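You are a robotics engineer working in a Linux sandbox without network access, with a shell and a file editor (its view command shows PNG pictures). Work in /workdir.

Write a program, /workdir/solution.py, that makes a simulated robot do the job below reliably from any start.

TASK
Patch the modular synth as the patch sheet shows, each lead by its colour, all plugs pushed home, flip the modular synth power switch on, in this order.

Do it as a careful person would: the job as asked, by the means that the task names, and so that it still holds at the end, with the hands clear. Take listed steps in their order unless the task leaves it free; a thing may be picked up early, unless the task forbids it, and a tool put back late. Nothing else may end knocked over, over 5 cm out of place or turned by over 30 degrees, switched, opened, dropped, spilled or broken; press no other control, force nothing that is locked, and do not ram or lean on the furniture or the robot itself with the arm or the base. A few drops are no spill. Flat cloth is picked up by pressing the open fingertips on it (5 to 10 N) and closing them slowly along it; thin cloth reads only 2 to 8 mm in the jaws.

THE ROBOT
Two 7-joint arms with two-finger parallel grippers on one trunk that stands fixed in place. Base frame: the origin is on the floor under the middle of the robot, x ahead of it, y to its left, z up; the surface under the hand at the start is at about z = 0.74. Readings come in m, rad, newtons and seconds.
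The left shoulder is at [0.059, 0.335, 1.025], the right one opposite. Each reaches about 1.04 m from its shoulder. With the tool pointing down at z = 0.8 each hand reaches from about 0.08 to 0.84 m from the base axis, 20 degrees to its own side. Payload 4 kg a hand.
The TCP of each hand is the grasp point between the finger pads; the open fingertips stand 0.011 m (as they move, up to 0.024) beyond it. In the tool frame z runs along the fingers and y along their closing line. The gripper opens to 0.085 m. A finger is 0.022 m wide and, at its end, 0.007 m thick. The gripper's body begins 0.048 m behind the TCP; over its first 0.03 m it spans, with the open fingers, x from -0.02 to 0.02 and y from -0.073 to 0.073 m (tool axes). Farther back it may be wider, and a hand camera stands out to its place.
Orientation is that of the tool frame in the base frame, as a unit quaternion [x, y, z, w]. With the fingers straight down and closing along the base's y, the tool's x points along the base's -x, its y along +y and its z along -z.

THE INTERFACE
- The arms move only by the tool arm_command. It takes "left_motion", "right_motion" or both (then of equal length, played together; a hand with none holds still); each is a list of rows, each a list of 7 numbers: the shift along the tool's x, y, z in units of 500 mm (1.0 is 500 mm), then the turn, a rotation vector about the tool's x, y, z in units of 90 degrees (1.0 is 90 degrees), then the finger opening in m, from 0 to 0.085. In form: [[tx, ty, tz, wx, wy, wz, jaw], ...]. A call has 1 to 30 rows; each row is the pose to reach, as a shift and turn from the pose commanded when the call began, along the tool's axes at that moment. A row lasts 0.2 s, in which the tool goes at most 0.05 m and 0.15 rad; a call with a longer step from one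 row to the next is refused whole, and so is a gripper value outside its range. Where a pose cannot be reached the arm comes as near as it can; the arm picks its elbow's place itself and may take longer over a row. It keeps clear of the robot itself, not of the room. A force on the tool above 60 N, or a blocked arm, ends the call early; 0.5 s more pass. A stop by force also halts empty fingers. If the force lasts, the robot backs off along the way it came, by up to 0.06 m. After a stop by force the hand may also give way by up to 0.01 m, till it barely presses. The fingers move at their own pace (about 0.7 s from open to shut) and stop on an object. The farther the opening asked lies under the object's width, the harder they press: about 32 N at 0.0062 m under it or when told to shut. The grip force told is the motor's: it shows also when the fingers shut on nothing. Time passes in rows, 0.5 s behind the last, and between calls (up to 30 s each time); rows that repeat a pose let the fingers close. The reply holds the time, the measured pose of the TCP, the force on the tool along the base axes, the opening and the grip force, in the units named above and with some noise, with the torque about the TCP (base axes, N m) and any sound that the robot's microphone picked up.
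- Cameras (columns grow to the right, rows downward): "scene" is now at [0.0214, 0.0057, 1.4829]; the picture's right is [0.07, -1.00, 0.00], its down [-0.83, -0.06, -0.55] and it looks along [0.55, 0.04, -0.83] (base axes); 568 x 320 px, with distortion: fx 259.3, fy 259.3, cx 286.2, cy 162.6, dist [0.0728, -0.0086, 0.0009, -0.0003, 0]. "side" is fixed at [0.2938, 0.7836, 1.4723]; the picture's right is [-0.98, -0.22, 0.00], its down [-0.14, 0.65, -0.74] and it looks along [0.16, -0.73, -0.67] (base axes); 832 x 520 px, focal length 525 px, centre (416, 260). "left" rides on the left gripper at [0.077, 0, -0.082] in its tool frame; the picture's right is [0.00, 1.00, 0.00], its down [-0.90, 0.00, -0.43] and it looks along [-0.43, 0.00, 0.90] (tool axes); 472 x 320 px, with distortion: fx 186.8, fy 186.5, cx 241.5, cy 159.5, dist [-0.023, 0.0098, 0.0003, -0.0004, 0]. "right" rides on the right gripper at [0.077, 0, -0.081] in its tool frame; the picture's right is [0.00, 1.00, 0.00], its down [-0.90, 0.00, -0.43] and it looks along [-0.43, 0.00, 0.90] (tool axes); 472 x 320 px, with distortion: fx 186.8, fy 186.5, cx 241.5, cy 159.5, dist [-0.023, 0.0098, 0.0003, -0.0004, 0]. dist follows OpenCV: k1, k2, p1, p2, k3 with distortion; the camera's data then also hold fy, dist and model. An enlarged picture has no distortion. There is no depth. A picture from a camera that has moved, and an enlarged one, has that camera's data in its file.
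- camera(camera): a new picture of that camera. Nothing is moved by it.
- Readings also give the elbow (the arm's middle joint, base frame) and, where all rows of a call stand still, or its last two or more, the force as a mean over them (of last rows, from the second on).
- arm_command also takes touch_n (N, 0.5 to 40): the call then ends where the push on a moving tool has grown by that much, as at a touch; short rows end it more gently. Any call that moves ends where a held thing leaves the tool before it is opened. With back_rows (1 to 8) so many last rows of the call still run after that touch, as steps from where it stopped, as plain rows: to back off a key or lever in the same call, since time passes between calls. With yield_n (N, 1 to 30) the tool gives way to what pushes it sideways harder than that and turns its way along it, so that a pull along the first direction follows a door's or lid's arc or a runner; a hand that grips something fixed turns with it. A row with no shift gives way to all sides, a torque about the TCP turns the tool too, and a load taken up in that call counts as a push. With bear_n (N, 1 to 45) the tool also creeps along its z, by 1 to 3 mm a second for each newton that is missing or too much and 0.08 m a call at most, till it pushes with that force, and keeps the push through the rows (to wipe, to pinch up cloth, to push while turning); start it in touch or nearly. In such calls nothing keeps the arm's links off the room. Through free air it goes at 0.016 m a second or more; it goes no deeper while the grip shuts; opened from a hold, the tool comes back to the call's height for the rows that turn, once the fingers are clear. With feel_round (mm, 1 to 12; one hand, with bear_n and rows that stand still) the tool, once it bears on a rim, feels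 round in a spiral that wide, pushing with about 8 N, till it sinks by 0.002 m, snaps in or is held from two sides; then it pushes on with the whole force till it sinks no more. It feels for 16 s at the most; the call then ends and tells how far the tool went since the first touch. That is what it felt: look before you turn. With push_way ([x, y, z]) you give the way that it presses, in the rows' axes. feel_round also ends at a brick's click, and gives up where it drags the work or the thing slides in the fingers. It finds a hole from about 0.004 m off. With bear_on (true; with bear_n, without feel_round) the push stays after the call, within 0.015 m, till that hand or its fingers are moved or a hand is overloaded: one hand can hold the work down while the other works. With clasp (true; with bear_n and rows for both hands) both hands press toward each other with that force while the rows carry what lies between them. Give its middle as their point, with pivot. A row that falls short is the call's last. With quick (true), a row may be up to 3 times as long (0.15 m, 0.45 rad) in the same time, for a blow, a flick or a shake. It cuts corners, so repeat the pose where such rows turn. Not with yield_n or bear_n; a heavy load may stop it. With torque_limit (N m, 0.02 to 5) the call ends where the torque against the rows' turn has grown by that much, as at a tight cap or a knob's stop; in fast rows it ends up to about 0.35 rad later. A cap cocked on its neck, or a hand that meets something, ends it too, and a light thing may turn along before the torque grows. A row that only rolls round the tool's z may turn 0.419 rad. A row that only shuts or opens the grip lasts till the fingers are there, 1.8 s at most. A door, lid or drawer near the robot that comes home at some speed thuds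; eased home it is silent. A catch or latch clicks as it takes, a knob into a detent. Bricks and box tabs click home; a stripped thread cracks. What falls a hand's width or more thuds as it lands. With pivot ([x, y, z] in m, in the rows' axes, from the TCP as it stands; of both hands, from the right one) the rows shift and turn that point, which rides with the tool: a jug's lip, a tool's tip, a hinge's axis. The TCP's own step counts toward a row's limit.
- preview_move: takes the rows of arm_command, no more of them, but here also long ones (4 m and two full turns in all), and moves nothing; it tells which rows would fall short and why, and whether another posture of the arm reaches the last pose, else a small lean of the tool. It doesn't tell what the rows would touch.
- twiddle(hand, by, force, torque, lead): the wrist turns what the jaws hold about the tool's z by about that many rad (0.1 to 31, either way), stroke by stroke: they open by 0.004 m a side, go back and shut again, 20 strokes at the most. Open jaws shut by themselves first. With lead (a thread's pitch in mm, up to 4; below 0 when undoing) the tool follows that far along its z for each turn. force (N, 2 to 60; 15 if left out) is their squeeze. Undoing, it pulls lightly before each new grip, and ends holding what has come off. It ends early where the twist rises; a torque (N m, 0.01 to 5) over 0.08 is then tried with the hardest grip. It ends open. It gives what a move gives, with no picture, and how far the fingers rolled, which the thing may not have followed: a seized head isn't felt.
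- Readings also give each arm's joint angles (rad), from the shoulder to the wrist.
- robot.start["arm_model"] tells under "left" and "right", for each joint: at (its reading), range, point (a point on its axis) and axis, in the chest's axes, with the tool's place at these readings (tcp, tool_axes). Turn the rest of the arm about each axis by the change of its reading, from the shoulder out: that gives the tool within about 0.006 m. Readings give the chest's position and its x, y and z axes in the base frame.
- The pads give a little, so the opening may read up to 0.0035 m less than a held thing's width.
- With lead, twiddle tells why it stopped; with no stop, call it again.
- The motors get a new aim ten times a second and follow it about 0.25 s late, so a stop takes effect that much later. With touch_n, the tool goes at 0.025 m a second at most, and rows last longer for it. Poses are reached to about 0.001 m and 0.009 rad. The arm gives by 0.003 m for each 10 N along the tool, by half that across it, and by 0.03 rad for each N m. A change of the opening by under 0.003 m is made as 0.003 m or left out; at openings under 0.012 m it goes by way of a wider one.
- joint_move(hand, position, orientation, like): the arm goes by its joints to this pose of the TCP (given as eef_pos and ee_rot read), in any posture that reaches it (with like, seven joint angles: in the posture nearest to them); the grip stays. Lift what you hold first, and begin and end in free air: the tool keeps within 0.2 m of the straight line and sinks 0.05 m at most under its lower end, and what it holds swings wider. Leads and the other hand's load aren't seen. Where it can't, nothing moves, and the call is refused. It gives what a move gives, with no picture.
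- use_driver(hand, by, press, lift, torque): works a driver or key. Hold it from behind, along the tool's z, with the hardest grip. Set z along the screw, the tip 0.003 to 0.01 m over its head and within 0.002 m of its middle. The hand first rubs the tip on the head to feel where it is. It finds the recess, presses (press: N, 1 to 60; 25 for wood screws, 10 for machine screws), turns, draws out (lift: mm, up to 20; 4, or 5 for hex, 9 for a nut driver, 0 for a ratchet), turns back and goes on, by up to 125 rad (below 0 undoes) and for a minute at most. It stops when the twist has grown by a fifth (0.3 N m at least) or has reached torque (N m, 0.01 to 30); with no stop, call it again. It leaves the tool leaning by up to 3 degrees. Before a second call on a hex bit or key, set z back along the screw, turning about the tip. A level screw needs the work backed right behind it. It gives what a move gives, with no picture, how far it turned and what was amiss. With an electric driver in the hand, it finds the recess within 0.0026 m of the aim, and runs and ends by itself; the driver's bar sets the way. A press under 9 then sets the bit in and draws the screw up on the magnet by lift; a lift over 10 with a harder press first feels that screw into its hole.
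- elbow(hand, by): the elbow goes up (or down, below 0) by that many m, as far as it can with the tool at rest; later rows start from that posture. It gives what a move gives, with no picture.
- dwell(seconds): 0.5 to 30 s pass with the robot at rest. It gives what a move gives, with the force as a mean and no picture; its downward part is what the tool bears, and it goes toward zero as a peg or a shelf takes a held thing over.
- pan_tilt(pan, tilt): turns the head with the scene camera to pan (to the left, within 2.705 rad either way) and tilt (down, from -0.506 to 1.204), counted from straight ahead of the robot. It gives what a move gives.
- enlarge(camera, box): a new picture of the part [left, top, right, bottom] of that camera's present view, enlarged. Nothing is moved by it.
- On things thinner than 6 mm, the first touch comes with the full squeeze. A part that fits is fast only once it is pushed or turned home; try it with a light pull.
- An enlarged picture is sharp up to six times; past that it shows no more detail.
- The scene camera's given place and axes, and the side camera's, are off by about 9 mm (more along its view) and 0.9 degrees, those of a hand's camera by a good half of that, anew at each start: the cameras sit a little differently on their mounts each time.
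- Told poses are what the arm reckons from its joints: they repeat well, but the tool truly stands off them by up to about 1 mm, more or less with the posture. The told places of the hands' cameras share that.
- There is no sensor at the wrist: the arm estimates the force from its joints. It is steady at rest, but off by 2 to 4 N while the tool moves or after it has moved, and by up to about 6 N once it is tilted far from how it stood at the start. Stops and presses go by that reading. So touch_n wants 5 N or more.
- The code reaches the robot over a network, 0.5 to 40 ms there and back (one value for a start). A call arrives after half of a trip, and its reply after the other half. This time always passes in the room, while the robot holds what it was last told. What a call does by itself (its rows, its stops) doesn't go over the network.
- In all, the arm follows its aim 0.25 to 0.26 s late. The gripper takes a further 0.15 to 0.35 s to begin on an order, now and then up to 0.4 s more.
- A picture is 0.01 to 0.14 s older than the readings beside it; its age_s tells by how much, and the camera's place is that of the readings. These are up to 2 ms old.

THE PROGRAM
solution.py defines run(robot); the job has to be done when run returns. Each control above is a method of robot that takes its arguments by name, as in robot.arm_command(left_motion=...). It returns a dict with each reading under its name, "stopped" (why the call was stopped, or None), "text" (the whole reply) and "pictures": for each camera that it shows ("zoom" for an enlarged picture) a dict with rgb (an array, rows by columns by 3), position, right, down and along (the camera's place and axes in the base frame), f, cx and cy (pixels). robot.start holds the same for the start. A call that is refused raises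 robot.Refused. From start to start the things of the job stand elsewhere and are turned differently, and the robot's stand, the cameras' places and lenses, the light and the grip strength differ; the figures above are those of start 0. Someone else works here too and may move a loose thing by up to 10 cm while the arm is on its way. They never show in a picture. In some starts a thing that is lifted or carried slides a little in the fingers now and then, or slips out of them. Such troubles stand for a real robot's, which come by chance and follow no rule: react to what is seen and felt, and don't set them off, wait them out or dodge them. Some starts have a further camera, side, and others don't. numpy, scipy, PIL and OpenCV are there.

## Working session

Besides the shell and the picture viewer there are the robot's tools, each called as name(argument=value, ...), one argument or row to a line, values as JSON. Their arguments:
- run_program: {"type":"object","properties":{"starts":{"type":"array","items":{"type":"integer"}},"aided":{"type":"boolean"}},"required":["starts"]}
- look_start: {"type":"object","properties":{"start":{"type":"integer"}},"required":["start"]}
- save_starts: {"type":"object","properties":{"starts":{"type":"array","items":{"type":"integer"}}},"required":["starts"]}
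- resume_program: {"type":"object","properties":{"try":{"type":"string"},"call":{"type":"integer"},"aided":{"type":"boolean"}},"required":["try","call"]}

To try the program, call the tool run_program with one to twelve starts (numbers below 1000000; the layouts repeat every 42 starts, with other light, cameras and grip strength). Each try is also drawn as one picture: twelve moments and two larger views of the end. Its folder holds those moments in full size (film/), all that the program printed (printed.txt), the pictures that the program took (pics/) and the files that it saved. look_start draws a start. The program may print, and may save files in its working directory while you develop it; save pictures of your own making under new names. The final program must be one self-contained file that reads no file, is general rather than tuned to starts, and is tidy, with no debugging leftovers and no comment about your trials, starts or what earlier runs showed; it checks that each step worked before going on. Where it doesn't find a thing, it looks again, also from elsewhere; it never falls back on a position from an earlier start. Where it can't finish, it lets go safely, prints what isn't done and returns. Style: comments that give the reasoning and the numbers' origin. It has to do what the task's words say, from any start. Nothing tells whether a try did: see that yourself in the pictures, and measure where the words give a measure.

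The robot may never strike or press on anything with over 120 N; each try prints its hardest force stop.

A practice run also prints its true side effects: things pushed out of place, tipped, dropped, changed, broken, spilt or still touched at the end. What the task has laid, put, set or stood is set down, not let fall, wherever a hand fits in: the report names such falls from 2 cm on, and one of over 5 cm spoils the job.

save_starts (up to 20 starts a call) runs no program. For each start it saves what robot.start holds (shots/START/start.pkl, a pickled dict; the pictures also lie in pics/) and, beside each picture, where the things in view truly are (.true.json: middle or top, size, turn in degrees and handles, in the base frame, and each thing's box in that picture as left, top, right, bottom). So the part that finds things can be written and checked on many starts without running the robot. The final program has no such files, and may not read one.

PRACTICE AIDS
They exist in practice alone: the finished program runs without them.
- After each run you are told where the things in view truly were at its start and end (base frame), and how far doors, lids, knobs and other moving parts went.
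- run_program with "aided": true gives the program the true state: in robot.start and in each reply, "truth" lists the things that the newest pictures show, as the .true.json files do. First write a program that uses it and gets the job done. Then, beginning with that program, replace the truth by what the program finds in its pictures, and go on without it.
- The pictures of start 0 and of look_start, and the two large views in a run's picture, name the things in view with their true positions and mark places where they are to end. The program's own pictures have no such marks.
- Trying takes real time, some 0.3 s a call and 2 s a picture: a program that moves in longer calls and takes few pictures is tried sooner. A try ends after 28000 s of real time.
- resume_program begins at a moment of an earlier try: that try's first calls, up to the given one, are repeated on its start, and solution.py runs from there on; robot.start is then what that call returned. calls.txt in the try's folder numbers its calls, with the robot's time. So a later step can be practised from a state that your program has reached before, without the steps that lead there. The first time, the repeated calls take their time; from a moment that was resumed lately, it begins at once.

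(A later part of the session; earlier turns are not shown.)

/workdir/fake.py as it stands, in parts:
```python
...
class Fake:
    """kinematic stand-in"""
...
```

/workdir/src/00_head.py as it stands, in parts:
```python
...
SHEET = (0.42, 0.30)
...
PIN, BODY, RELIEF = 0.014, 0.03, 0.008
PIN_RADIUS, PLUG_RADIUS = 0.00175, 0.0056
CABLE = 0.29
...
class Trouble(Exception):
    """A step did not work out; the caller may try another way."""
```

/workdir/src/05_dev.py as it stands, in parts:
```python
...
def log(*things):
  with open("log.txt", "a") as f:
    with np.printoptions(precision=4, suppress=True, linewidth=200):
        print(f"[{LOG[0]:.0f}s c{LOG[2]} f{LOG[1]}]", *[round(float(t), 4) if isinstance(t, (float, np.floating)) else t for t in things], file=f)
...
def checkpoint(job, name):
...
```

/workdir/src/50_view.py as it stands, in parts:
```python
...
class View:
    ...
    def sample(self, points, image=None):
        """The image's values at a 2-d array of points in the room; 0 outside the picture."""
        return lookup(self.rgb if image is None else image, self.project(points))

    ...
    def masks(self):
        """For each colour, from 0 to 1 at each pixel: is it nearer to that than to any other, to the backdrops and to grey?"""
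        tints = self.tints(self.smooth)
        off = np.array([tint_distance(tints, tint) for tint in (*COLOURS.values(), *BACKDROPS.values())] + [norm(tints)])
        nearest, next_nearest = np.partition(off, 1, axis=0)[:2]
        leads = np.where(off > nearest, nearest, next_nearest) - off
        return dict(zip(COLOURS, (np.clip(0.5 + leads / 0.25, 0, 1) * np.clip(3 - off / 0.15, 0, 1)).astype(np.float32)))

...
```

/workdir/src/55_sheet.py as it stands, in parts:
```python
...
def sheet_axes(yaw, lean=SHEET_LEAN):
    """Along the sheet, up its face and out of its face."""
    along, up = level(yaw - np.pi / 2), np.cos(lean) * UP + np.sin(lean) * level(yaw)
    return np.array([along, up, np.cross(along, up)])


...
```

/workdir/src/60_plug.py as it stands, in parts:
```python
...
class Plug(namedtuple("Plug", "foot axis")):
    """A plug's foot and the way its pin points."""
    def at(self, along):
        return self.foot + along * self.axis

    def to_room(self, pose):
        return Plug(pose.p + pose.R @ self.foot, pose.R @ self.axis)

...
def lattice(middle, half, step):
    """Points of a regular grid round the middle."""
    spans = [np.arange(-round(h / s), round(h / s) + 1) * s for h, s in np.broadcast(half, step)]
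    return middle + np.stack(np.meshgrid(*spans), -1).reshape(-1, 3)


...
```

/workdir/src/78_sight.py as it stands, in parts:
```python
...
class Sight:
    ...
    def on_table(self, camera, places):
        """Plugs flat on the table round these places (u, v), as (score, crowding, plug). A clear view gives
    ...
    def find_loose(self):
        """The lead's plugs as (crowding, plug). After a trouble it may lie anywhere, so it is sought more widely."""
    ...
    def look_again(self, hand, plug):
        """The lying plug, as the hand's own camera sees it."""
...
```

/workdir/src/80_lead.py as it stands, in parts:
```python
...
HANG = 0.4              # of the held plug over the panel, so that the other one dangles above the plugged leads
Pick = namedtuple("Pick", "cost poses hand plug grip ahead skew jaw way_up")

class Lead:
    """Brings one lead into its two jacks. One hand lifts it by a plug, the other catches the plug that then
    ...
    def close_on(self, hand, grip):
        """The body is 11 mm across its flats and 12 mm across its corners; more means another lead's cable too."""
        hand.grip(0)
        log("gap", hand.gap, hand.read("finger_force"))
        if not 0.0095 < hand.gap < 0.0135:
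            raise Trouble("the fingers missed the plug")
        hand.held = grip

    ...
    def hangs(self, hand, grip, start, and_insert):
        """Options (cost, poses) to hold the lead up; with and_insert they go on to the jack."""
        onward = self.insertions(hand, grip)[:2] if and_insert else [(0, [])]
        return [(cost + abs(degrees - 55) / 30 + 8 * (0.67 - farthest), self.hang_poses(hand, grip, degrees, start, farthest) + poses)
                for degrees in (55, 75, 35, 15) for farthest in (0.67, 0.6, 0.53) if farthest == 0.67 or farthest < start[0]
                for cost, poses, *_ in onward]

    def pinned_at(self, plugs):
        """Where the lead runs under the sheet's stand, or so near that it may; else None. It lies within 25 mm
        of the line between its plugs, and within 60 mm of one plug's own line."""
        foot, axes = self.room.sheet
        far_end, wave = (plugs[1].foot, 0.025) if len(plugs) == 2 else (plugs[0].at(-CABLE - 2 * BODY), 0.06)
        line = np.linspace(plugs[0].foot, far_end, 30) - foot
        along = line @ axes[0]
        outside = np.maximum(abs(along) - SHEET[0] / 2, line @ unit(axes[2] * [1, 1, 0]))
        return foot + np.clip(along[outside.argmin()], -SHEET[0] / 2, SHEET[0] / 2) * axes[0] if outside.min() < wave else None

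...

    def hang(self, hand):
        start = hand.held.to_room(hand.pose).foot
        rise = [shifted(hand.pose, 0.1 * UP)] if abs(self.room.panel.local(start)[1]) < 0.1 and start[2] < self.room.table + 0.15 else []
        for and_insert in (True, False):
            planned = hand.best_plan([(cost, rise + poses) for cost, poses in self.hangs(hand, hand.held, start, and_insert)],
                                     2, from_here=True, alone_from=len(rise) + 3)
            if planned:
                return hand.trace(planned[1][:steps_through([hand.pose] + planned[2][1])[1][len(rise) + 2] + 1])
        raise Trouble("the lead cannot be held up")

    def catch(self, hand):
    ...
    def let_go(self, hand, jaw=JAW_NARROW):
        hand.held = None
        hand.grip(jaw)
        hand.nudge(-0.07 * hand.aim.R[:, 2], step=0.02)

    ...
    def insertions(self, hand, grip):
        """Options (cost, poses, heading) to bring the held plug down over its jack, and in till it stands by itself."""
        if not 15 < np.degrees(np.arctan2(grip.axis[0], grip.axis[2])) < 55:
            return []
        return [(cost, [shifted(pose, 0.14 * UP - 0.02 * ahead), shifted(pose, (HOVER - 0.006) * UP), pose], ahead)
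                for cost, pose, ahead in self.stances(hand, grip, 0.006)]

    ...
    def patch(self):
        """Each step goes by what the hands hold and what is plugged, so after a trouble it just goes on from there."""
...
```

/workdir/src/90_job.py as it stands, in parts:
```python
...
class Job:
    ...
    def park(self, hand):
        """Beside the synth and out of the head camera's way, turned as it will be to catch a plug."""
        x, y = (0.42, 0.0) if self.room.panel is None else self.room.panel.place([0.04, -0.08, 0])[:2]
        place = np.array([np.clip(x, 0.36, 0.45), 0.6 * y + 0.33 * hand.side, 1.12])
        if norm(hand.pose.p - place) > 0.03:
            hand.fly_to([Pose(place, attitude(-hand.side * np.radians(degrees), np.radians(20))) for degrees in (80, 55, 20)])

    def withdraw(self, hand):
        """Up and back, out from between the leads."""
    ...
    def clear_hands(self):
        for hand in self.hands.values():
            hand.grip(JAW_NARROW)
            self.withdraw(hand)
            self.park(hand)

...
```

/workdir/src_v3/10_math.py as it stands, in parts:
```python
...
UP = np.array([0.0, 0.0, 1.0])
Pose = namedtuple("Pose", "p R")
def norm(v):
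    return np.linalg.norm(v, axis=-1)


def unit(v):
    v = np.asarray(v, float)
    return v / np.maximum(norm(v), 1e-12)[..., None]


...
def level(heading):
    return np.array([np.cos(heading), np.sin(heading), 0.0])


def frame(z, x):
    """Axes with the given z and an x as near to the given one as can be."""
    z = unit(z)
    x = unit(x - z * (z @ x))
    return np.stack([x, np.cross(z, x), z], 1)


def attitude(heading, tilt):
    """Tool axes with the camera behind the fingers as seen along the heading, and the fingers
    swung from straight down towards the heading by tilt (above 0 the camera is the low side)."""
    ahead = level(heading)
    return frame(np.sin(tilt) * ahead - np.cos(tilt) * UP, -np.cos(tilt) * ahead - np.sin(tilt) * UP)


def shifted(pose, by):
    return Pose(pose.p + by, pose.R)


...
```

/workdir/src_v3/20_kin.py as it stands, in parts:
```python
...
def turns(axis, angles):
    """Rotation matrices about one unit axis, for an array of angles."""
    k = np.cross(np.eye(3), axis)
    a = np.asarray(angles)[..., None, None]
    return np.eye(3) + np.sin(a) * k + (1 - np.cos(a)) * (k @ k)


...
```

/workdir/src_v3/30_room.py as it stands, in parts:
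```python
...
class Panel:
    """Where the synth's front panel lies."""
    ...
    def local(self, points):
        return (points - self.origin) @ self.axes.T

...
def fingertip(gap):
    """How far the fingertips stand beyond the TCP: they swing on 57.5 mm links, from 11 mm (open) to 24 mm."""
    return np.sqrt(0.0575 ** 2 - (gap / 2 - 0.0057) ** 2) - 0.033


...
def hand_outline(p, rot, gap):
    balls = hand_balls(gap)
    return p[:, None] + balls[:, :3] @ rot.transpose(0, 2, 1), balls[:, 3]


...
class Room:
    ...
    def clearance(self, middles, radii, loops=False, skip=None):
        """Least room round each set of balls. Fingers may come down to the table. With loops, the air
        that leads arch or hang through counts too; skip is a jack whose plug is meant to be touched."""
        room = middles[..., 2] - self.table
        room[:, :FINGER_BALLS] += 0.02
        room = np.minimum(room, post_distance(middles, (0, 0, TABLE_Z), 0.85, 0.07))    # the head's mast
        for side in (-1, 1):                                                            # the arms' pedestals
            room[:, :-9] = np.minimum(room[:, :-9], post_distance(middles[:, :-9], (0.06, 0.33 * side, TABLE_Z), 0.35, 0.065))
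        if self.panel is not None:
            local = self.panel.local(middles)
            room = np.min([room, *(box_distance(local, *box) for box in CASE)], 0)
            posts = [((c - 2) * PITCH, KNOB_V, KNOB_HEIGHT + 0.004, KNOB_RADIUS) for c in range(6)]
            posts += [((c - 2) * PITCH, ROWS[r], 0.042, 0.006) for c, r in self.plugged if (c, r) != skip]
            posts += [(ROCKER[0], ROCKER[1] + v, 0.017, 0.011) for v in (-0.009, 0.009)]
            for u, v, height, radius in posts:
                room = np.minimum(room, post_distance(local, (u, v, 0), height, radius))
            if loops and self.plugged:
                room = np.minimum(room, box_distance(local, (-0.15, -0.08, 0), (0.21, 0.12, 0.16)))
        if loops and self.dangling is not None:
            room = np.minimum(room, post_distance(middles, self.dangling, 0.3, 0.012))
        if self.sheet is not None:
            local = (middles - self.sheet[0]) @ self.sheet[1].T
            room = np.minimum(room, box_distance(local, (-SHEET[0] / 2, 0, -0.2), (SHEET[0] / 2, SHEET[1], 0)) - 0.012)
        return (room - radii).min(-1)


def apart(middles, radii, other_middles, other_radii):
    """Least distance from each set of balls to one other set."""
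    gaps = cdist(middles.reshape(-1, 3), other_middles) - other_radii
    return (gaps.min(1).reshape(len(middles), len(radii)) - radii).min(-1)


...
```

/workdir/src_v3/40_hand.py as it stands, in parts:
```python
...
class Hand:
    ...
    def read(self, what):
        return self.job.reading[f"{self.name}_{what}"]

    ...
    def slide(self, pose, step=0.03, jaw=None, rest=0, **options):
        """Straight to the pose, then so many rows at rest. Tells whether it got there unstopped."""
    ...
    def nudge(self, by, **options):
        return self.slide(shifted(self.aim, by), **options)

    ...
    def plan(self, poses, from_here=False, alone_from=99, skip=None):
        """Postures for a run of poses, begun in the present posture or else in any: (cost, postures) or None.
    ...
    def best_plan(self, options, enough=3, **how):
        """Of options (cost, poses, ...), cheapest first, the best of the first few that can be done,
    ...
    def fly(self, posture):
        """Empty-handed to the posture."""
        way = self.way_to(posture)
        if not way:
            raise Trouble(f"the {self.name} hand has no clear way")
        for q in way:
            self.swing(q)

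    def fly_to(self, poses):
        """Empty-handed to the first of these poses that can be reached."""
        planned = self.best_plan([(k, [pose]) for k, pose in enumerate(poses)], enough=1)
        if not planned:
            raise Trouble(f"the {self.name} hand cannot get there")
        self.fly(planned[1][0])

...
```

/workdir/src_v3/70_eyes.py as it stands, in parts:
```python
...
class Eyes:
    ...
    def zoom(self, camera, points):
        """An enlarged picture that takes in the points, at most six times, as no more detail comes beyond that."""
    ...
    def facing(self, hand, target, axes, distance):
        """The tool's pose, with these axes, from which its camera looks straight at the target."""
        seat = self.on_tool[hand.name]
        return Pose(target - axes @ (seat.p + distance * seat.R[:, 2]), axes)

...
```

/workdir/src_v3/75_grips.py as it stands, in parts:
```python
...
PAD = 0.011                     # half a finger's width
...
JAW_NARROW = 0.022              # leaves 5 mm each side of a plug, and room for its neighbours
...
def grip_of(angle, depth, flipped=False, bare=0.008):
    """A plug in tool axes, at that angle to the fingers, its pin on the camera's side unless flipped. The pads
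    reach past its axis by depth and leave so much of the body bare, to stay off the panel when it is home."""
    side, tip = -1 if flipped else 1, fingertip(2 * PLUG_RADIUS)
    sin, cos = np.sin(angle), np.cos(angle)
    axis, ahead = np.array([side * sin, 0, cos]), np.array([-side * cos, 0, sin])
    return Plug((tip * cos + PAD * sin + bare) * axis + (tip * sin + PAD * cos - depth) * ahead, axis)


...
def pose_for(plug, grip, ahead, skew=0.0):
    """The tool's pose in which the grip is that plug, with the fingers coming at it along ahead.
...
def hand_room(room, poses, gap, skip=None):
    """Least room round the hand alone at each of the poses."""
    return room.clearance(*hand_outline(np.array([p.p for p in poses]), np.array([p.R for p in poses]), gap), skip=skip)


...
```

```bash
cd /workdir && export OMP_NUM_THREADS=1 && cp -r src src_v4 && python - <<'E'
s=open('src/80_lead.py').read()
a=s.index('    def pinned_at(self, plugs):'); b=s.index('    def hang(self, hand):')
new='''    def holds(self, hand, plug, awkward, grips=PICK_GRIPS):
        """Options (cost, poses, Hold) to get the fingers round a loose plug. Next to the case only the steeper grips fit.
        Awkward holds stand askew, which reaches further, or come at a raised plug from the side."""
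        raised = plug.at(-BODY / 2)[2] > self.room.table + 0.009
        down = frame(plug.axis, -UP)[:, 0]
        ways = [(0, down, 0)]
        if awkward:
            ways += [(2 + 5 * abs(skew), down, skew) for skew in (-0.55, -0.3, 0.3, 0.55)]
            ways += [(abs(roll), turns(plug.axis, roll) @ down, 0) for roll in np.radians(np.r_[-150:0:30, 30:181:30]) if raised]
            ways += [(6, turns(plug.axis, roll) @ down, 0) for roll in (-0.3, 0.3) if not raised]
        options = []
        for (degrees, flipped), (cost, ahead, skew) in itertools.product(grips, ways):
            grip, jaw = grip_of(np.radians(degrees), PLUG_RADIUS - 0.001, flipped), JAW_NARROW + 0.022 * abs(skew)
            pose = pose_for(plug, grip, ahead, skew)
            room = hand_room(self.room, [shifted(pose, 0.005 * raised * UP)], jaw)[0]       # fingertips may touch the panel
            come = [shifted(pose, -0.09 * ahead), shifted(pose, 0.005 * raised * UP)]
            if room > 0.002 and pose.R[2, 2] < -0.3 and hand.plan(come, alone_from=0):
                cost += flipped + 100 * max(0, 0.012 - room) + 4 * max(0, -hand.side * plug.foot[1])
                options.append((cost, come, Hold(hand, plug, grip, ahead, skew, jaw)))
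        return options

    def pick_options(self, hand, plug, crowding, awkward):
        """The grip that also inserts is best; the others come at the price of a second catch."""
        return [(cost + 25 * crowding + more + 5 * (not and_insert), come + [shifted(come[1], 0.06 * UP)] + onward, hold)
                for cost, come, hold in self.holds(hand, plug, awkward)
                for and_insert in {bool(self.insertions(hand, hold.grip)), False}
                for more, onward in self.hangs(hand, hold.grip, plug.foot, and_insert)]

    def choose_pick(self):
        """(first posture, Hold). Awkward ways are looked into only where the plain ones come dear or have failed."""
        found = self.sight.find_loose()
        for awkward in (self.job.troubles > 1, True):
            plans = [hand.best_plan([option for crowding, plug in found for option in self.pick_options(hand, plug, crowding, awkward)],
                                    alone_from=0) for hand in self.jacks]
            cost, postures, option = min(filter(None, plans), key=lambda plan: plan[0], default=(np.inf, None, None))
            if awkward or cost < 15:
                break
        if not option:
            raise Trouble("no hand can get at the lead")
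        log("pick", option[2].hand.name, cost, *option[2][1:])
        return postures[0], option[2]

    def take(self, posture, hold):
        """From the posture over the plug, down onto it by the hand's own camera, till the fingertips touch."""
        hand, plug, grip, ahead, skew, jaw = hold
        hand.grip(jaw)
        hand.fly(posture)
        for height in (0.03, 0.012):
            plug = self.sight.look_again(hand, plug)
            pose = pose_for(plug, grip, ahead, skew)
            hand.slide(shifted(pose, -height * ahead))
        hand.nudge(0.017 * ahead, touch_n=5)
        log("touch", hand.pose.p - pose.p, bool(self.job.reading["stopped"]), hand.force)
        hand.nudge(-0.0015 * ahead)     # closing, the fingertips move forward by about 1 mm
        self.close_on(hand, grip)

    def pick(self):
        posture, hold = self.choose_pick()
        self.job.park(hold.hand.other)
        if Snag(self.job).find() == self.colour:
            raise Trouble("the lead is caught under the sheet's stand")
        self.take(posture, hold)
        hold.hand.nudge(0.06 * UP, step=0.015)

'''
s=s[:a]+new+s[b:]
s=s.replace('Pick = namedtuple("Pick", "cost poses hand plug grip ahead skew jaw way_up")','''PICK_GRIPS = ((40, False), (65, False), (90, False), (90, True), (65, True))    # degrees to the plug, flipped
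Hold = namedtuple("Hold", "hand plug grip ahead skew jaw")''')
open('src/80_lead.py','w').write(s)
s=open('src/75_grips.py').read()
s=s.replace("(tip * sin + PAD * cos - depth) * ahead","(tip * sin + PAD * abs(cos) - depth) * ahead")
open('src/75_grips.py','w').write(s)
s=open('src/30_room.py').read()
s=s.replace("skip is a jack whose plug is meant to be touched.","skip is the sheet, or a jack whose plug, is meant to be touched.".replace("the sheet, or a jack whose plug, is","what is").replace("touched.","touched: a jack's plug or the sheet."))
s=s.replace("(SHEET[0] / 2, SHEET[1], 0)) - 0.012)","(SHEET[0] / 2, SHEET[1], 0)) - 0.012 * (skip != \"sheet\"))")
open('src/30_room.py','w').write(s)
E
grep -n "skip is" src/30_room.py
cat > src/85_snag.py <<'E'
# ---------------------------------------------------------------- a lead under the sheet's stand

class Snag:
    """The sheet's stand may be set down on a lead, which is then pinched between its board and its base plate with
    10 to 20 N of friction. The stand slides at 2 N and would be tipped over by lifting the lead, so one hand stops
    the board's edge while the other draws the lead along the seam and out at the corner."""

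    def __init__(self, job):
        self.job, self.room = job, job.room
        self.lead = self.hand = self.crossing = None    # the hand on the side where the lead comes out

    def seam(self, hand):
        """The stand's corner on this hand's side, at a cable's height; the way out along the seam; the way to the front."""
        foot, axes = self.room.sheet
        out = -hand.side * axes[0]
        return foot + SHEET[0] / 2 * out - 0.003 * UP, out, unit(axes[2] * [1, 1, 0])

    def find(self):
        """The colour of a lead that goes in under the board's front and comes out behind its corner, or None."""
        finds = []
        for hand in self.job.hands.values():
            corner, out, front = self.seam(hand)
            behind = corner + np.arange(0.012, 0.023, 0.002)[:, None, None] * out - np.arange(0.004, 0.07, 0.001)[:, None] * front
            before = corner + np.arange(0.002, 0.007, 0.001)[:, None, None] * front - np.arange(0, 0.2, 0.001)[:, None] * out
            view = self.job.eyes.zoom("scene", np.concatenate([behind, before], 1).reshape(-1, 3))
            for colour in self.job.patch:
                outside, inside = (view.sample(spots, view.masks[colour]) for spots in (behind, before))
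                # A cable's blurred edges may pass for the neighbouring colour, so the best match counts.
                finds.append((min(outside.max(1).mean(), inside.max(1).mean()), colour, hand,
                              before[0, (inside.max(0) > 0.8 * inside.max()).argmax()]))
        score, colour, self.hand, self.crossing = max(finds, key=lambda find: find[0])
        log("snag", score, colour, self.hand.name, norm(self.crossing - self.seam(self.hand)[0]))
        if score > 0.6:
            self.lead = Lead(self.job, colour, self.job.patch[colour])
            return colour
        return None

    def plug(self, hand):
        """The lead's plug towards this hand's side; near the board it may show only to the hand's own camera."""
        out = self.seam(hand)[1]
        for camera in ("scene", hand.name):
            near = self.crossing + 0.12 * out
            if camera != "scene":
                hand.fly_to([self.job.eyes.facing(hand, near, attitude(-hand.side * np.radians(turn), np.radians(tilt)), 0.3)
                             for turn in (20, 0, 40) for tilt in (45, 60, 30)])
            plugs = [plug for _, _, plug in sorted(self.lead.sight.on_table(camera, [self.room.panel.local(near)[:2]]), key=lambda item: -item[0])
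                     if (plug.foot - self.crossing) @ out > 0]
            if plugs:
                return plugs[0]
        raise Trouble("a plug of the lead under the stand is not to be seen")

    def stops(self, hand, stopper):
        """Options (cost, poses) for the stopper's shut fingers beside the edge on this hand's side, reaching 16 mm past it.
        Low down, so that they stand near the line of the pull and the stand does not swing round."""
        corner, out, front = self.seam(hand)
        edge, options = corner + 0.036 * self.room.sheet[1][1] + 0.018 * out, []
        for turn, tilt in itertools.product((10, 20, 30, 40), (45, 55, 35, 65)):
            axes = attitude(np.arctan2(front[1], front[0]) + hand.side * np.radians(turn), -np.radians(tilt))
            pose = Pose(edge - (fingertip(0) - 0.016) * axes[:, 2], axes)
            poses = [shifted(pose, 0.03 * UP - 0.09 * axes[:, 2]), shifted(pose, -0.05 * axes[:, 2]), pose]
            if stopper.plan(poses, alone_from=0, skip="sheet"):
                options.append((turn / 10 + abs(tilt - 45) / 20, poses))
        return options

    def pulls(self, hold, way, travel, stops):
        """Options (cost, poses) to swing the held plug into the way of the pull and draw it on, clear of the stopper."""
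        hand, plug, grip = hold[:3]
        start = self.crossing + (norm(plug.at(-BODY) - self.crossing) - 0.005) * way + 0.014 * UP
        others = [hand_outline(poses[-1].p[None], poses[-1].R[None], 0) for _, poses in stops]
        options = []
        for pitch, roll in itertools.product((0, 0.25, 0.5), (0, 0.3, 0.6)):
            axis = np.cos(pitch) * way - np.sin(pitch) * UP
            pose = pose_for(Plug(start + BODY * axis + 0.03 * pitch * UP, axis), grip, -np.cos(roll) * UP - np.sin(roll) * self.seam(hand)[2])
            outline = hand_outline(pose.p[None], pose.R[None], 2 * PLUG_RADIUS)
            room = max(apart(*outline, middles[0], radii)[0] for middles, radii in others)
            if room > 0.015:
                options.append((4 * pitch + 2 * roll + 100 * max(0, 0.03 - room), [pose, shifted(pose, travel * way)]))
        return options

    def draw(self, hand, plug, edge, way, travel):
        """The hand takes the plug and pulls it along the way, while the other one stops the edge on that side."""
        stopper = hand.other
        stops = self.stops(edge, stopper)
        options = [(cost + more, come + [shifted(come[1], 0.012 * UP)] + poses, hold)
                   for cost, come, hold in self.lead.holds(hand, plug, True, PICK_GRIPS + ((115, False), (115, True))) if stops
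                   for more, poses in self.pulls(hold, way, travel, stops)]
        planned = hand.best_plan(options, alone_from=0)
        if not planned:
            raise Trouble("the lead under the stand cannot be reached")
        _, postures, (_, poses, hold) = planned
        log("draw", planned[0], *hold[2:], poses[3].p, poses[3].R[:, 2])
        self.lead.take(postures[0], hold)
        hand.nudge(0.012 * UP)
        hand.slide(poses[3], step=0.01)
        stop = stopper.best_plan(stops, skip="sheet")
        if not stop:
            raise Trouble("the stand cannot be held")
        log("stop", stop[0], stop[2][1][2].R[:, 2])
        stopper.fly(stop[1][0])
        stopper.grip(0)
        for pose in stop[2][1][1:]:
            stopper.slide(pose, step=0.015)
        checkpoint(self.job, "held")  #DEV
        unloaded, pulls = hand.force, []
        while len(pulls) * 0.012 < travel:
            hand.nudge(0.012 * way, step=0.004, rest=2)
            pulls.append((unloaded - hand.force) @ way)
            log("pull", len(pulls), pulls[-1], hand.gap, stopper.force, (stopper.pose.p - stop[2][1][2].p) * 1e3)
            if pulls[-1] > 24 or len(pulls) > 4 and max(pulls[-4:]) < 4:
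                break
        hand.nudge(-0.002 * max(pulls[-1], 0) * way)
        for pose in stop[2][1][1::-1]:
            stopper.slide(pose)
        self.job.withdraw(stopper)
        stopper.grip(JAW_NARROW)
        self.job.park(stopper)
        return poses[1]

    def set_down(self, hand, foot):
        plug = hand.held.to_room(hand.pose)
        axis = unit(plug.axis * [1, 1, 0])
        options = []
        for roll in (0, 0.3, -0.3):
            pose = pose_for(Plug(np.r_[foot[:2], self.room.table + PLUG_RADIUS + 0.002], axis), hand.held, turns(axis, roll) @ -UP)
            options.append((abs(roll), [shifted(pose, 0.015 * UP), pose]))
        planned = hand.best_plan(options, 1, from_here=True, skip="sheet")
        if planned:
            for pose in planned[2][1]:
                hand.slide(pose, step=0.015)
        self.lead.let_go(hand)
        self.job.withdraw(hand)
        self.job.park(hand)

    def free(self):
        hand = self.hand
        corner, out, front = self.seam(hand)
        outer = self.plug(hand)
        log("outer", outer)
        travel = CABLE + BODY - norm(outer.at(-BODY) - self.crossing)
        self.draw(hand, outer, hand, unit(out - 0.04 * front), travel)
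        reach = min((hand.held.to_room(hand.pose).foot - corner) @ out, max((outer.foot - corner) @ out, 0.14))
        self.job.eyes.zoom("scene", lattice(corner, (0.1, 0.2, 0.02), 0.02))  #DEV
        self.set_down(hand, corner + reach * out + 0.02 * front)
        self.job.eyes.zoom("scene", lattice(corner, (0.1, 0.2, 0.02), 0.02))  #DEV
E
cat > t46.py <<'E'
from fake import *
import re
D={3:(.032,(.037,.04),20,.23),8:(.015,(.15,.085),28,.1),19:(.042,(.165,.115),35,.05),23:(.086,(.105,.075),12,.08),38:(.047,(.035,.022),10,.22)}
for s,(d,(a,b),ang,tail) in D.items():
    l=[l for l in open(f'runs/024_start{s}/log.txt')]
    N=lambda t:[float(x) for x in re.findall(r'-?\d+\.\d*(?:e[-+]?\d+)?',t)]
    c=N([x for x in l if 'corner' in x][0]); corner=np.array(c[:3]); along=np.array(c[3:6]); p=N([x for x in l if 'calibrated' in x][0])
    F=Fake(s); j=Job(F); j.room.panel=Panel(p[:3],p[3]); yaw=np.arctan2(along[0],-along[1])
    foot=corner+.2085*along+.009*level(yaw); foot[2]=j.room.table+.005; j.room.sheet=(foot,sheet_axes(yaw))
    j.clear_hands()
    S=Snag(j); h=S.hand=j.hands['left']; corner,out,front=S.seam(h); S.crossing=corner-d*out; S.lead=Lead(j,'pink',[(4,2),(5,0)])
    axis=np.cos(np.radians(ang))*out-np.sin(np.radians(ang))*front
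    plug=Plug(corner+a*out-b*front+.0036*UP+BODY*axis,axis); t=time.time()
    S.lead.sight.look_again=lambda hand,plug:plug
    print('==',s,plug.foot)
    try:
        S.draw(h,plug,h,unit(out-.04*front),CABLE+BODY-norm(plug.at(-BODY)-S.crossing))
        S.set_down(h,corner+max(a+.03,.14)*out+.02*front)
    except Trouble as e: print('TROUBLE',e)
    print(time.time()-t)
E
python t46.py 2>&1 | grep -v "pull\|touch\|gap"
```

```text
81:        that leads arch or hang through counts too; skip is what is meant to be touched: a jack's plug or the sheet."""
== 3 [0.8764 0.2704 0.7456]
TROUBLE the lead under the stand cannot be reached
0.34285473823547363
== 8 [0.7841 0.299  0.7449]
TROUBLE the lead under the stand cannot be reached
0.8353896141052246
== 19 [0.7598 0.2004 0.7445]
TROUBLE the lead under the stand cannot be reached
1.1103143692016602
== 23 [0.8017 0.3218 0.7446]
TROUBLE the lead under the stand cannot be reached
0.6838021278381348
== 38 [0.7289 0.3811 0.7468]
TROUBLE the lead under the stand cannot be reached
0.6240463256835938
```

```bash
cd /workdir && wc -l src/*.py && cat src/00_head.py src/05_dev.py src/10_math.py src/20_kin.py
```

```text
    53 src/00_head.py
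    56 src/05_dev.py
    57 src/10_math.py
    79 src/20_kin.py
   161 src/30_room.py
   211 src/40_hand.py
   215 src/50_view.py
    75 src/55_sheet.py
   211 src/60_plug.py
    65 src/70_eyes.py
   124 src/72_survey.py
    65 src/75_grips.py
   150 src/78_sight.py
   440 src/80_lead.py
   144 src/85_snag.py
   177 src/90_job.py
  2283 total
"""Patch the modular synth as its patch sheet shows, then switch it on."""

import copy
import itertools
from collections import Counter, namedtuple
from functools import cached_property

import cv2
import numpy as np
from scipy import ndimage
from scipy.optimize import least_squares, linear_sum_assignment
from scipy.spatial.distance import cdist
from scipy.spatial.transform import Rotation

TABLE_Z = 0.74          # as given; replaced by the panel's measured height less PANEL_HEIGHT
JOINT_MARGIN = 0.08     # rad kept from every joint's end
TRIES = 6               # troubles borne with one lead before it is given up

# The synth's make, in m, in panel axes: u to the right, v away from the player, w up,
# from the middle of the third module's face plate.
PITCH = 0.058                       # from module to module
ROWS = (0.012, -0.023, -0.058)      # v of the three jacks of a module
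PLATE = (0.02875, 0.0835)           # half sides of a face plate; plates 0, 2 and 4 are white
PANEL_HEIGHT = 0.062                # over the table
CASE = [((-0.166, -0.089, -0.07), (0.268, 0.089, 0.0)),     # the box and its two wooden cheeks
        ((-0.166, -0.092, -0.07), (-0.151, 0.092, 0.005)), ((0.253, -0.092, -0.07), (0.268, 0.092, 0.005))]
KNOB_V, KNOB_HEIGHT, KNOB_RADIUS = 0.054, 0.022, 0.011
ROCKER, LAMP = (0.222, -0.031), (0.222, 0.02)

# The patch sheet: about A3, leaning back on its stand. Its drawing has the panel's 6 x 3 jacks on a regular grid,
# given here in shares of its width (from the left) and height (from below).
SHEET = (0.42, 0.30)
SHEET_FOOT = 0.005      # its lower edge over the table
SHEET_LEAN = np.radians(30)
SHEET_COLUMNS = 0.107 + 0.1562 * np.arange(6)
SHEET_ROWS = 0.702 - 0.14 * np.arange(3)

# A plug, measured from its foot, where the pin leaves the eight-sided body.
PIN, BODY, RELIEF = 0.014, 0.03, 0.008
PIN_RADIUS, PLUG_RADIUS = 0.00175, 0.0056
CABLE = 0.29

# Tints (see View.tints) of the colours that leads come in, and of what lies behind them.
COLOURS = {"red": (0.74, 0.36), "orange": (0.44, 0.83), "yellow": (0.12, 0.8), "green": (-0.47, 0.08),
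           "blue": (-0.29, -0.66), "purple": (0.31, -0.46), "pink": (0.49, 0.0)}
BACKDROPS = {"wood": (0.21, 0.42), "dim room": (0.03, -0.36)}
WARMER = np.array([0.38, 0.92])     # the way a tint shifts from the room's bluish light to the lamp's


class Trouble(Exception):
    """A step did not work out; the caller may try another way."""


import pickle, base64, zlib
LOG = [0, 0, 0]
N_LEADS = 7
STATE = None
PINS = []
def log(*things):
  with open("log.txt", "a") as f:
    with np.printoptions(precision=4, suppress=True, linewidth=200):
        print(f"[{LOG[0]:.0f}s c{LOG[2]} f{LOG[1]}]", *[round(float(t), 4) if isinstance(t, (float, np.floating)) else t for t in things], file=f)
def shot(views, plug):
    LOG[1] += 1
    ims = []
    for v in views:
        im = v.rgb[..., ::-1].copy()
        for p in v.project(np.vstack([plug_rims(v, plug)[0], plug.at(PIN)])):
            cv2.circle(im, tuple(np.clip(np.round(p * 16), -9e4, 9e4).astype(int).tolist()), 14, (255, 255, 255), -1, cv2.LINE_AA, 4)
        ims.append(im)
    cv2.imwrite(f"fit{LOG[1]:03d}.jpg", np.hstack(ims))
class Counted:
    def __init__(s, robot):
        s.r, s.Refused, s.start = robot, robot.Refused, dict(robot.start)
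        if STATE:
            s.state = pickle.loads(zlib.decompress(base64.b64decode(STATE)))
            LOG[2] = s.state["call"]
            s.start = dict({**s.state["reading"], **robot.start}, pictures={
                k: dict(v, rgb=np.zeros((v["size"][1], v["size"][0], 3), np.uint8)) for k, v in s.state["lenses"].items()})
    def __getattr__(s, name):
        def f(**k):
            out = getattr(s.r, name)(**k)
            LOG[2] += 1
            return out
        return f
def checkpoint(job, name):
    L = {}
    for k in job.eyes.lenses:
        v = job.eyes.lens(k)
        L[k] = dict(position=v.told.p, right=v.told.R[:, 0], down=v.told.R[:, 1], along=v.told.R[:, 2], f=v.f[0], fy=v.f[1],
                    cx=v.middle[0] + .5, cy=v.middle[1] + .5, dist=v.dist, size=v.size)
    st = dict(call=LOG[2], lenses=L, reading={k: v for k, v in job.reading.items() if k not in ("pictures", "truth")},
              mounts=job.eyes.mounts, whites=job.eyes.whites, panel=(job.room.panel.origin, job.room.panel.yaw), sheet=job.room.sheet,
              plugged=job.room.plugged, patch=job.patch, home=job.home,
              hands={n: (tuple(h.aim), h.jaw, h.held and tuple(h.held)) for n, h in job.hands.items()})
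    pickle.dump(st, open(f"state{LOG[2]:04d}_{name}.pkl", "wb"))
def restore(job):
    if not STATE:
        return False
    st = job.robot.state
    job.eyes.mounts, job.eyes.whites, job.patch = st["mounts"], st["whites"], st["patch"]
    job.room.panel, job.room.sheet, job.room.plugged = Panel(*st["panel"]), st["sheet"], st["plugged"]
    job.home = st.get("home", set(st["plugged"]))
    for n, (aim, jaw, held) in st["hands"].items():
        h = job.hands[n]
        h.aim, h.jaw, h.held = Pose(*aim), jaw, held and Plug(*held)
    return True


# ---------------------------------------------------------------- geometry

UP = np.array([0.0, 0.0, 1.0])
Pose = namedtuple("Pose", "p R")


def norm(v):
    return np.linalg.norm(v, axis=-1)


def unit(v):
    v = np.asarray(v, float)
    return v / np.maximum(norm(v), 1e-12)[..., None]


def wrapped(angle):
    return (angle + np.pi) % (2 * np.pi) - np.pi


def rotation(vector):
    return Rotation.from_rotvec(np.array(vector, float)).as_matrix()


def turn_of(matrix):
    return Rotation.from_matrix(matrix).as_rotvec()


def orthonormal(matrix):
    return Rotation.from_matrix(matrix).as_matrix()


def level(heading):
    return np.array([np.cos(heading), np.sin(heading), 0.0])


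def frame(z, x):
    """Axes with the given z and an x as near to the given one as can be."""
    z = unit(z)
    x = unit(x - z * (z @ x))
    return np.stack([x, np.cross(z, x), z], 1)


def attitude(heading, tilt):
    """Tool axes with the camera behind the fingers as seen along the heading, and the fingers
    swung from straight down towards the heading by tilt (above 0 the camera is the low side)."""
    ahead = level(heading)
    return frame(np.sin(tilt) * ahead - np.cos(tilt) * UP, -np.cos(tilt) * ahead - np.sin(tilt) * UP)


def shifted(pose, by):
    return Pose(pose.p + by, pose.R)


def between(a, b, share):
    return Pose(a.p + share * (b.p - a.p), a.R @ rotation(share * turn_of(a.R.T @ b.R)))


# ---------------------------------------------------------------- kinematics

def turns(axis, angles):
    """Rotation matrices about one unit axis, for an array of angles."""
    k = np.cross(np.eye(3), axis)
    a = np.asarray(angles)[..., None, None]
    return np.eye(3) + np.sin(a) * k + (1 - np.cos(a)) * (k @ k)


def zyz(m):
    """Both sets of z-y-z Euler angles of the matrices m."""
    a = np.arctan2(m[:, 1, 2], m[:, 0, 2])
    b = np.arccos(np.clip(m[:, 2, 2], -1, 1))
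    c = np.arctan2(m[:, 2, 1], -m[:, 2, 0])
    return np.stack([a, b, c], 1), np.stack([a + np.pi, -b, c + np.pi], 1)


class Chain:
    """One arm's kinematics, from robot.start["arm_model"]."""

    def __init__(self, model, chest, chest_axes):
        self.at = np.array(model["at"])
        self.low, self.high = np.array(model["range"]).T
        self.points = chest + np.array(model["point"]) @ chest_axes
        self.axes = unit(np.array(model["axis"]) @ chest_axes)
        self.tcp = chest + np.array(model["tcp"]) @ chest_axes
        self.tool = orthonormal((np.array(model["tool_axes"]) @ chest_axes).T)
        # At all-zero readings the arm points straight up; that gives its lengths and each joint's sense.
        tcp, self.tool0, points, axes = (a[0] for a in self.forward(np.zeros((1, 7))))
        self.sense = np.sign(axes[np.arange(7), [2, 1, 2, 1, 2, 1, 2]])
        self.shoulder = np.array([*points[0, :2], points[1, 2]])
        self.upper, self.fore, self.hand = np.diff([*points[[1, 3, 5], 2], tcp[2]])

    def forward(self, q):
        """TCP, tool axes, joint points and joint axes for each row of q."""
        rot = np.tile(np.eye(3), (len(q), 1, 1))
        shift = np.zeros((len(q), 3))
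        points, axes = [], []
        for point, axis, angle in zip(self.points, self.axes, (q - self.at).T):
            points.append(rot @ point + shift)
            axes.append(rot @ axis)
            rot = rot @ turns(axis, angle)
            shift = points[-1] - rot @ point
        return rot @ self.tcp + shift, rot @ self.tool, np.stack(points, 1), np.stack(axes, 1)

    def margin(self, q):
        return np.minimum(q - self.low, self.high - q).min(-1)

    def postures(self, pose):
        """Joint angles that reach the pose, for elbows swung every 9 degrees and both wrist flips."""
        reach = pose.p - self.hand * pose.R[:, 2] - self.shoulder
        d = norm(reach)
        bend = (d * d - self.upper ** 2 - self.fore ** 2) / (2 * self.upper * self.fore)
        if abs(bend) > 0.99:
            return np.zeros((0, 7))
        bend = np.arccos(bend)
        n = reach / d
        top = unit(UP - n * n[2])
        swing = np.radians(np.arange(-90, 91, 9))[:, None]
        along = (d * d + self.upper ** 2 - self.fore ** 2) / (2 * d)
        elbow = along * n + np.sqrt(self.upper ** 2 - along ** 2) * (np.cos(swing) * top + np.sin(swing) * np.cross(n, top))
        z = unit(elbow)
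        y = unit(np.cross(z, reach - elbow))
        upper = np.stack([np.cross(y, z), y, z], -1)
        wrist = (upper @ turns(np.eye(3)[1], bend)).transpose(0, 2, 1) @ pose.R @ self.tool0.T
        q = np.vstack([np.c_[s, np.full(len(s), bend), w] for s in zyz(upper) for w in zyz(wrist)])
        q = wrapped(q * self.sense)
        q = q[self.margin(q) > -0.05]
        # The links are set off sideways by some 12 mm, which the closed form leaves out: polish by Newton steps.
        for _ in range(4):
            if not len(q):
                return q
            p, rot, points, axes = self.forward(q)
            miss = np.c_[pose.p - p, 0.5 * np.cross(rot, pose.R, axis=-2).sum(-1)]
            jac = np.concatenate([np.cross(axes, p[:, None] - points), axes], -1)
            q = q + (jac @ np.linalg.solve(jac.transpose(0, 2, 1) @ jac + 1e-5 * np.eye(6), miss[..., None]))[..., 0]
        return q[(norm(miss) < 0.002) & (self.margin(q) > JOINT_MARGIN)]
```

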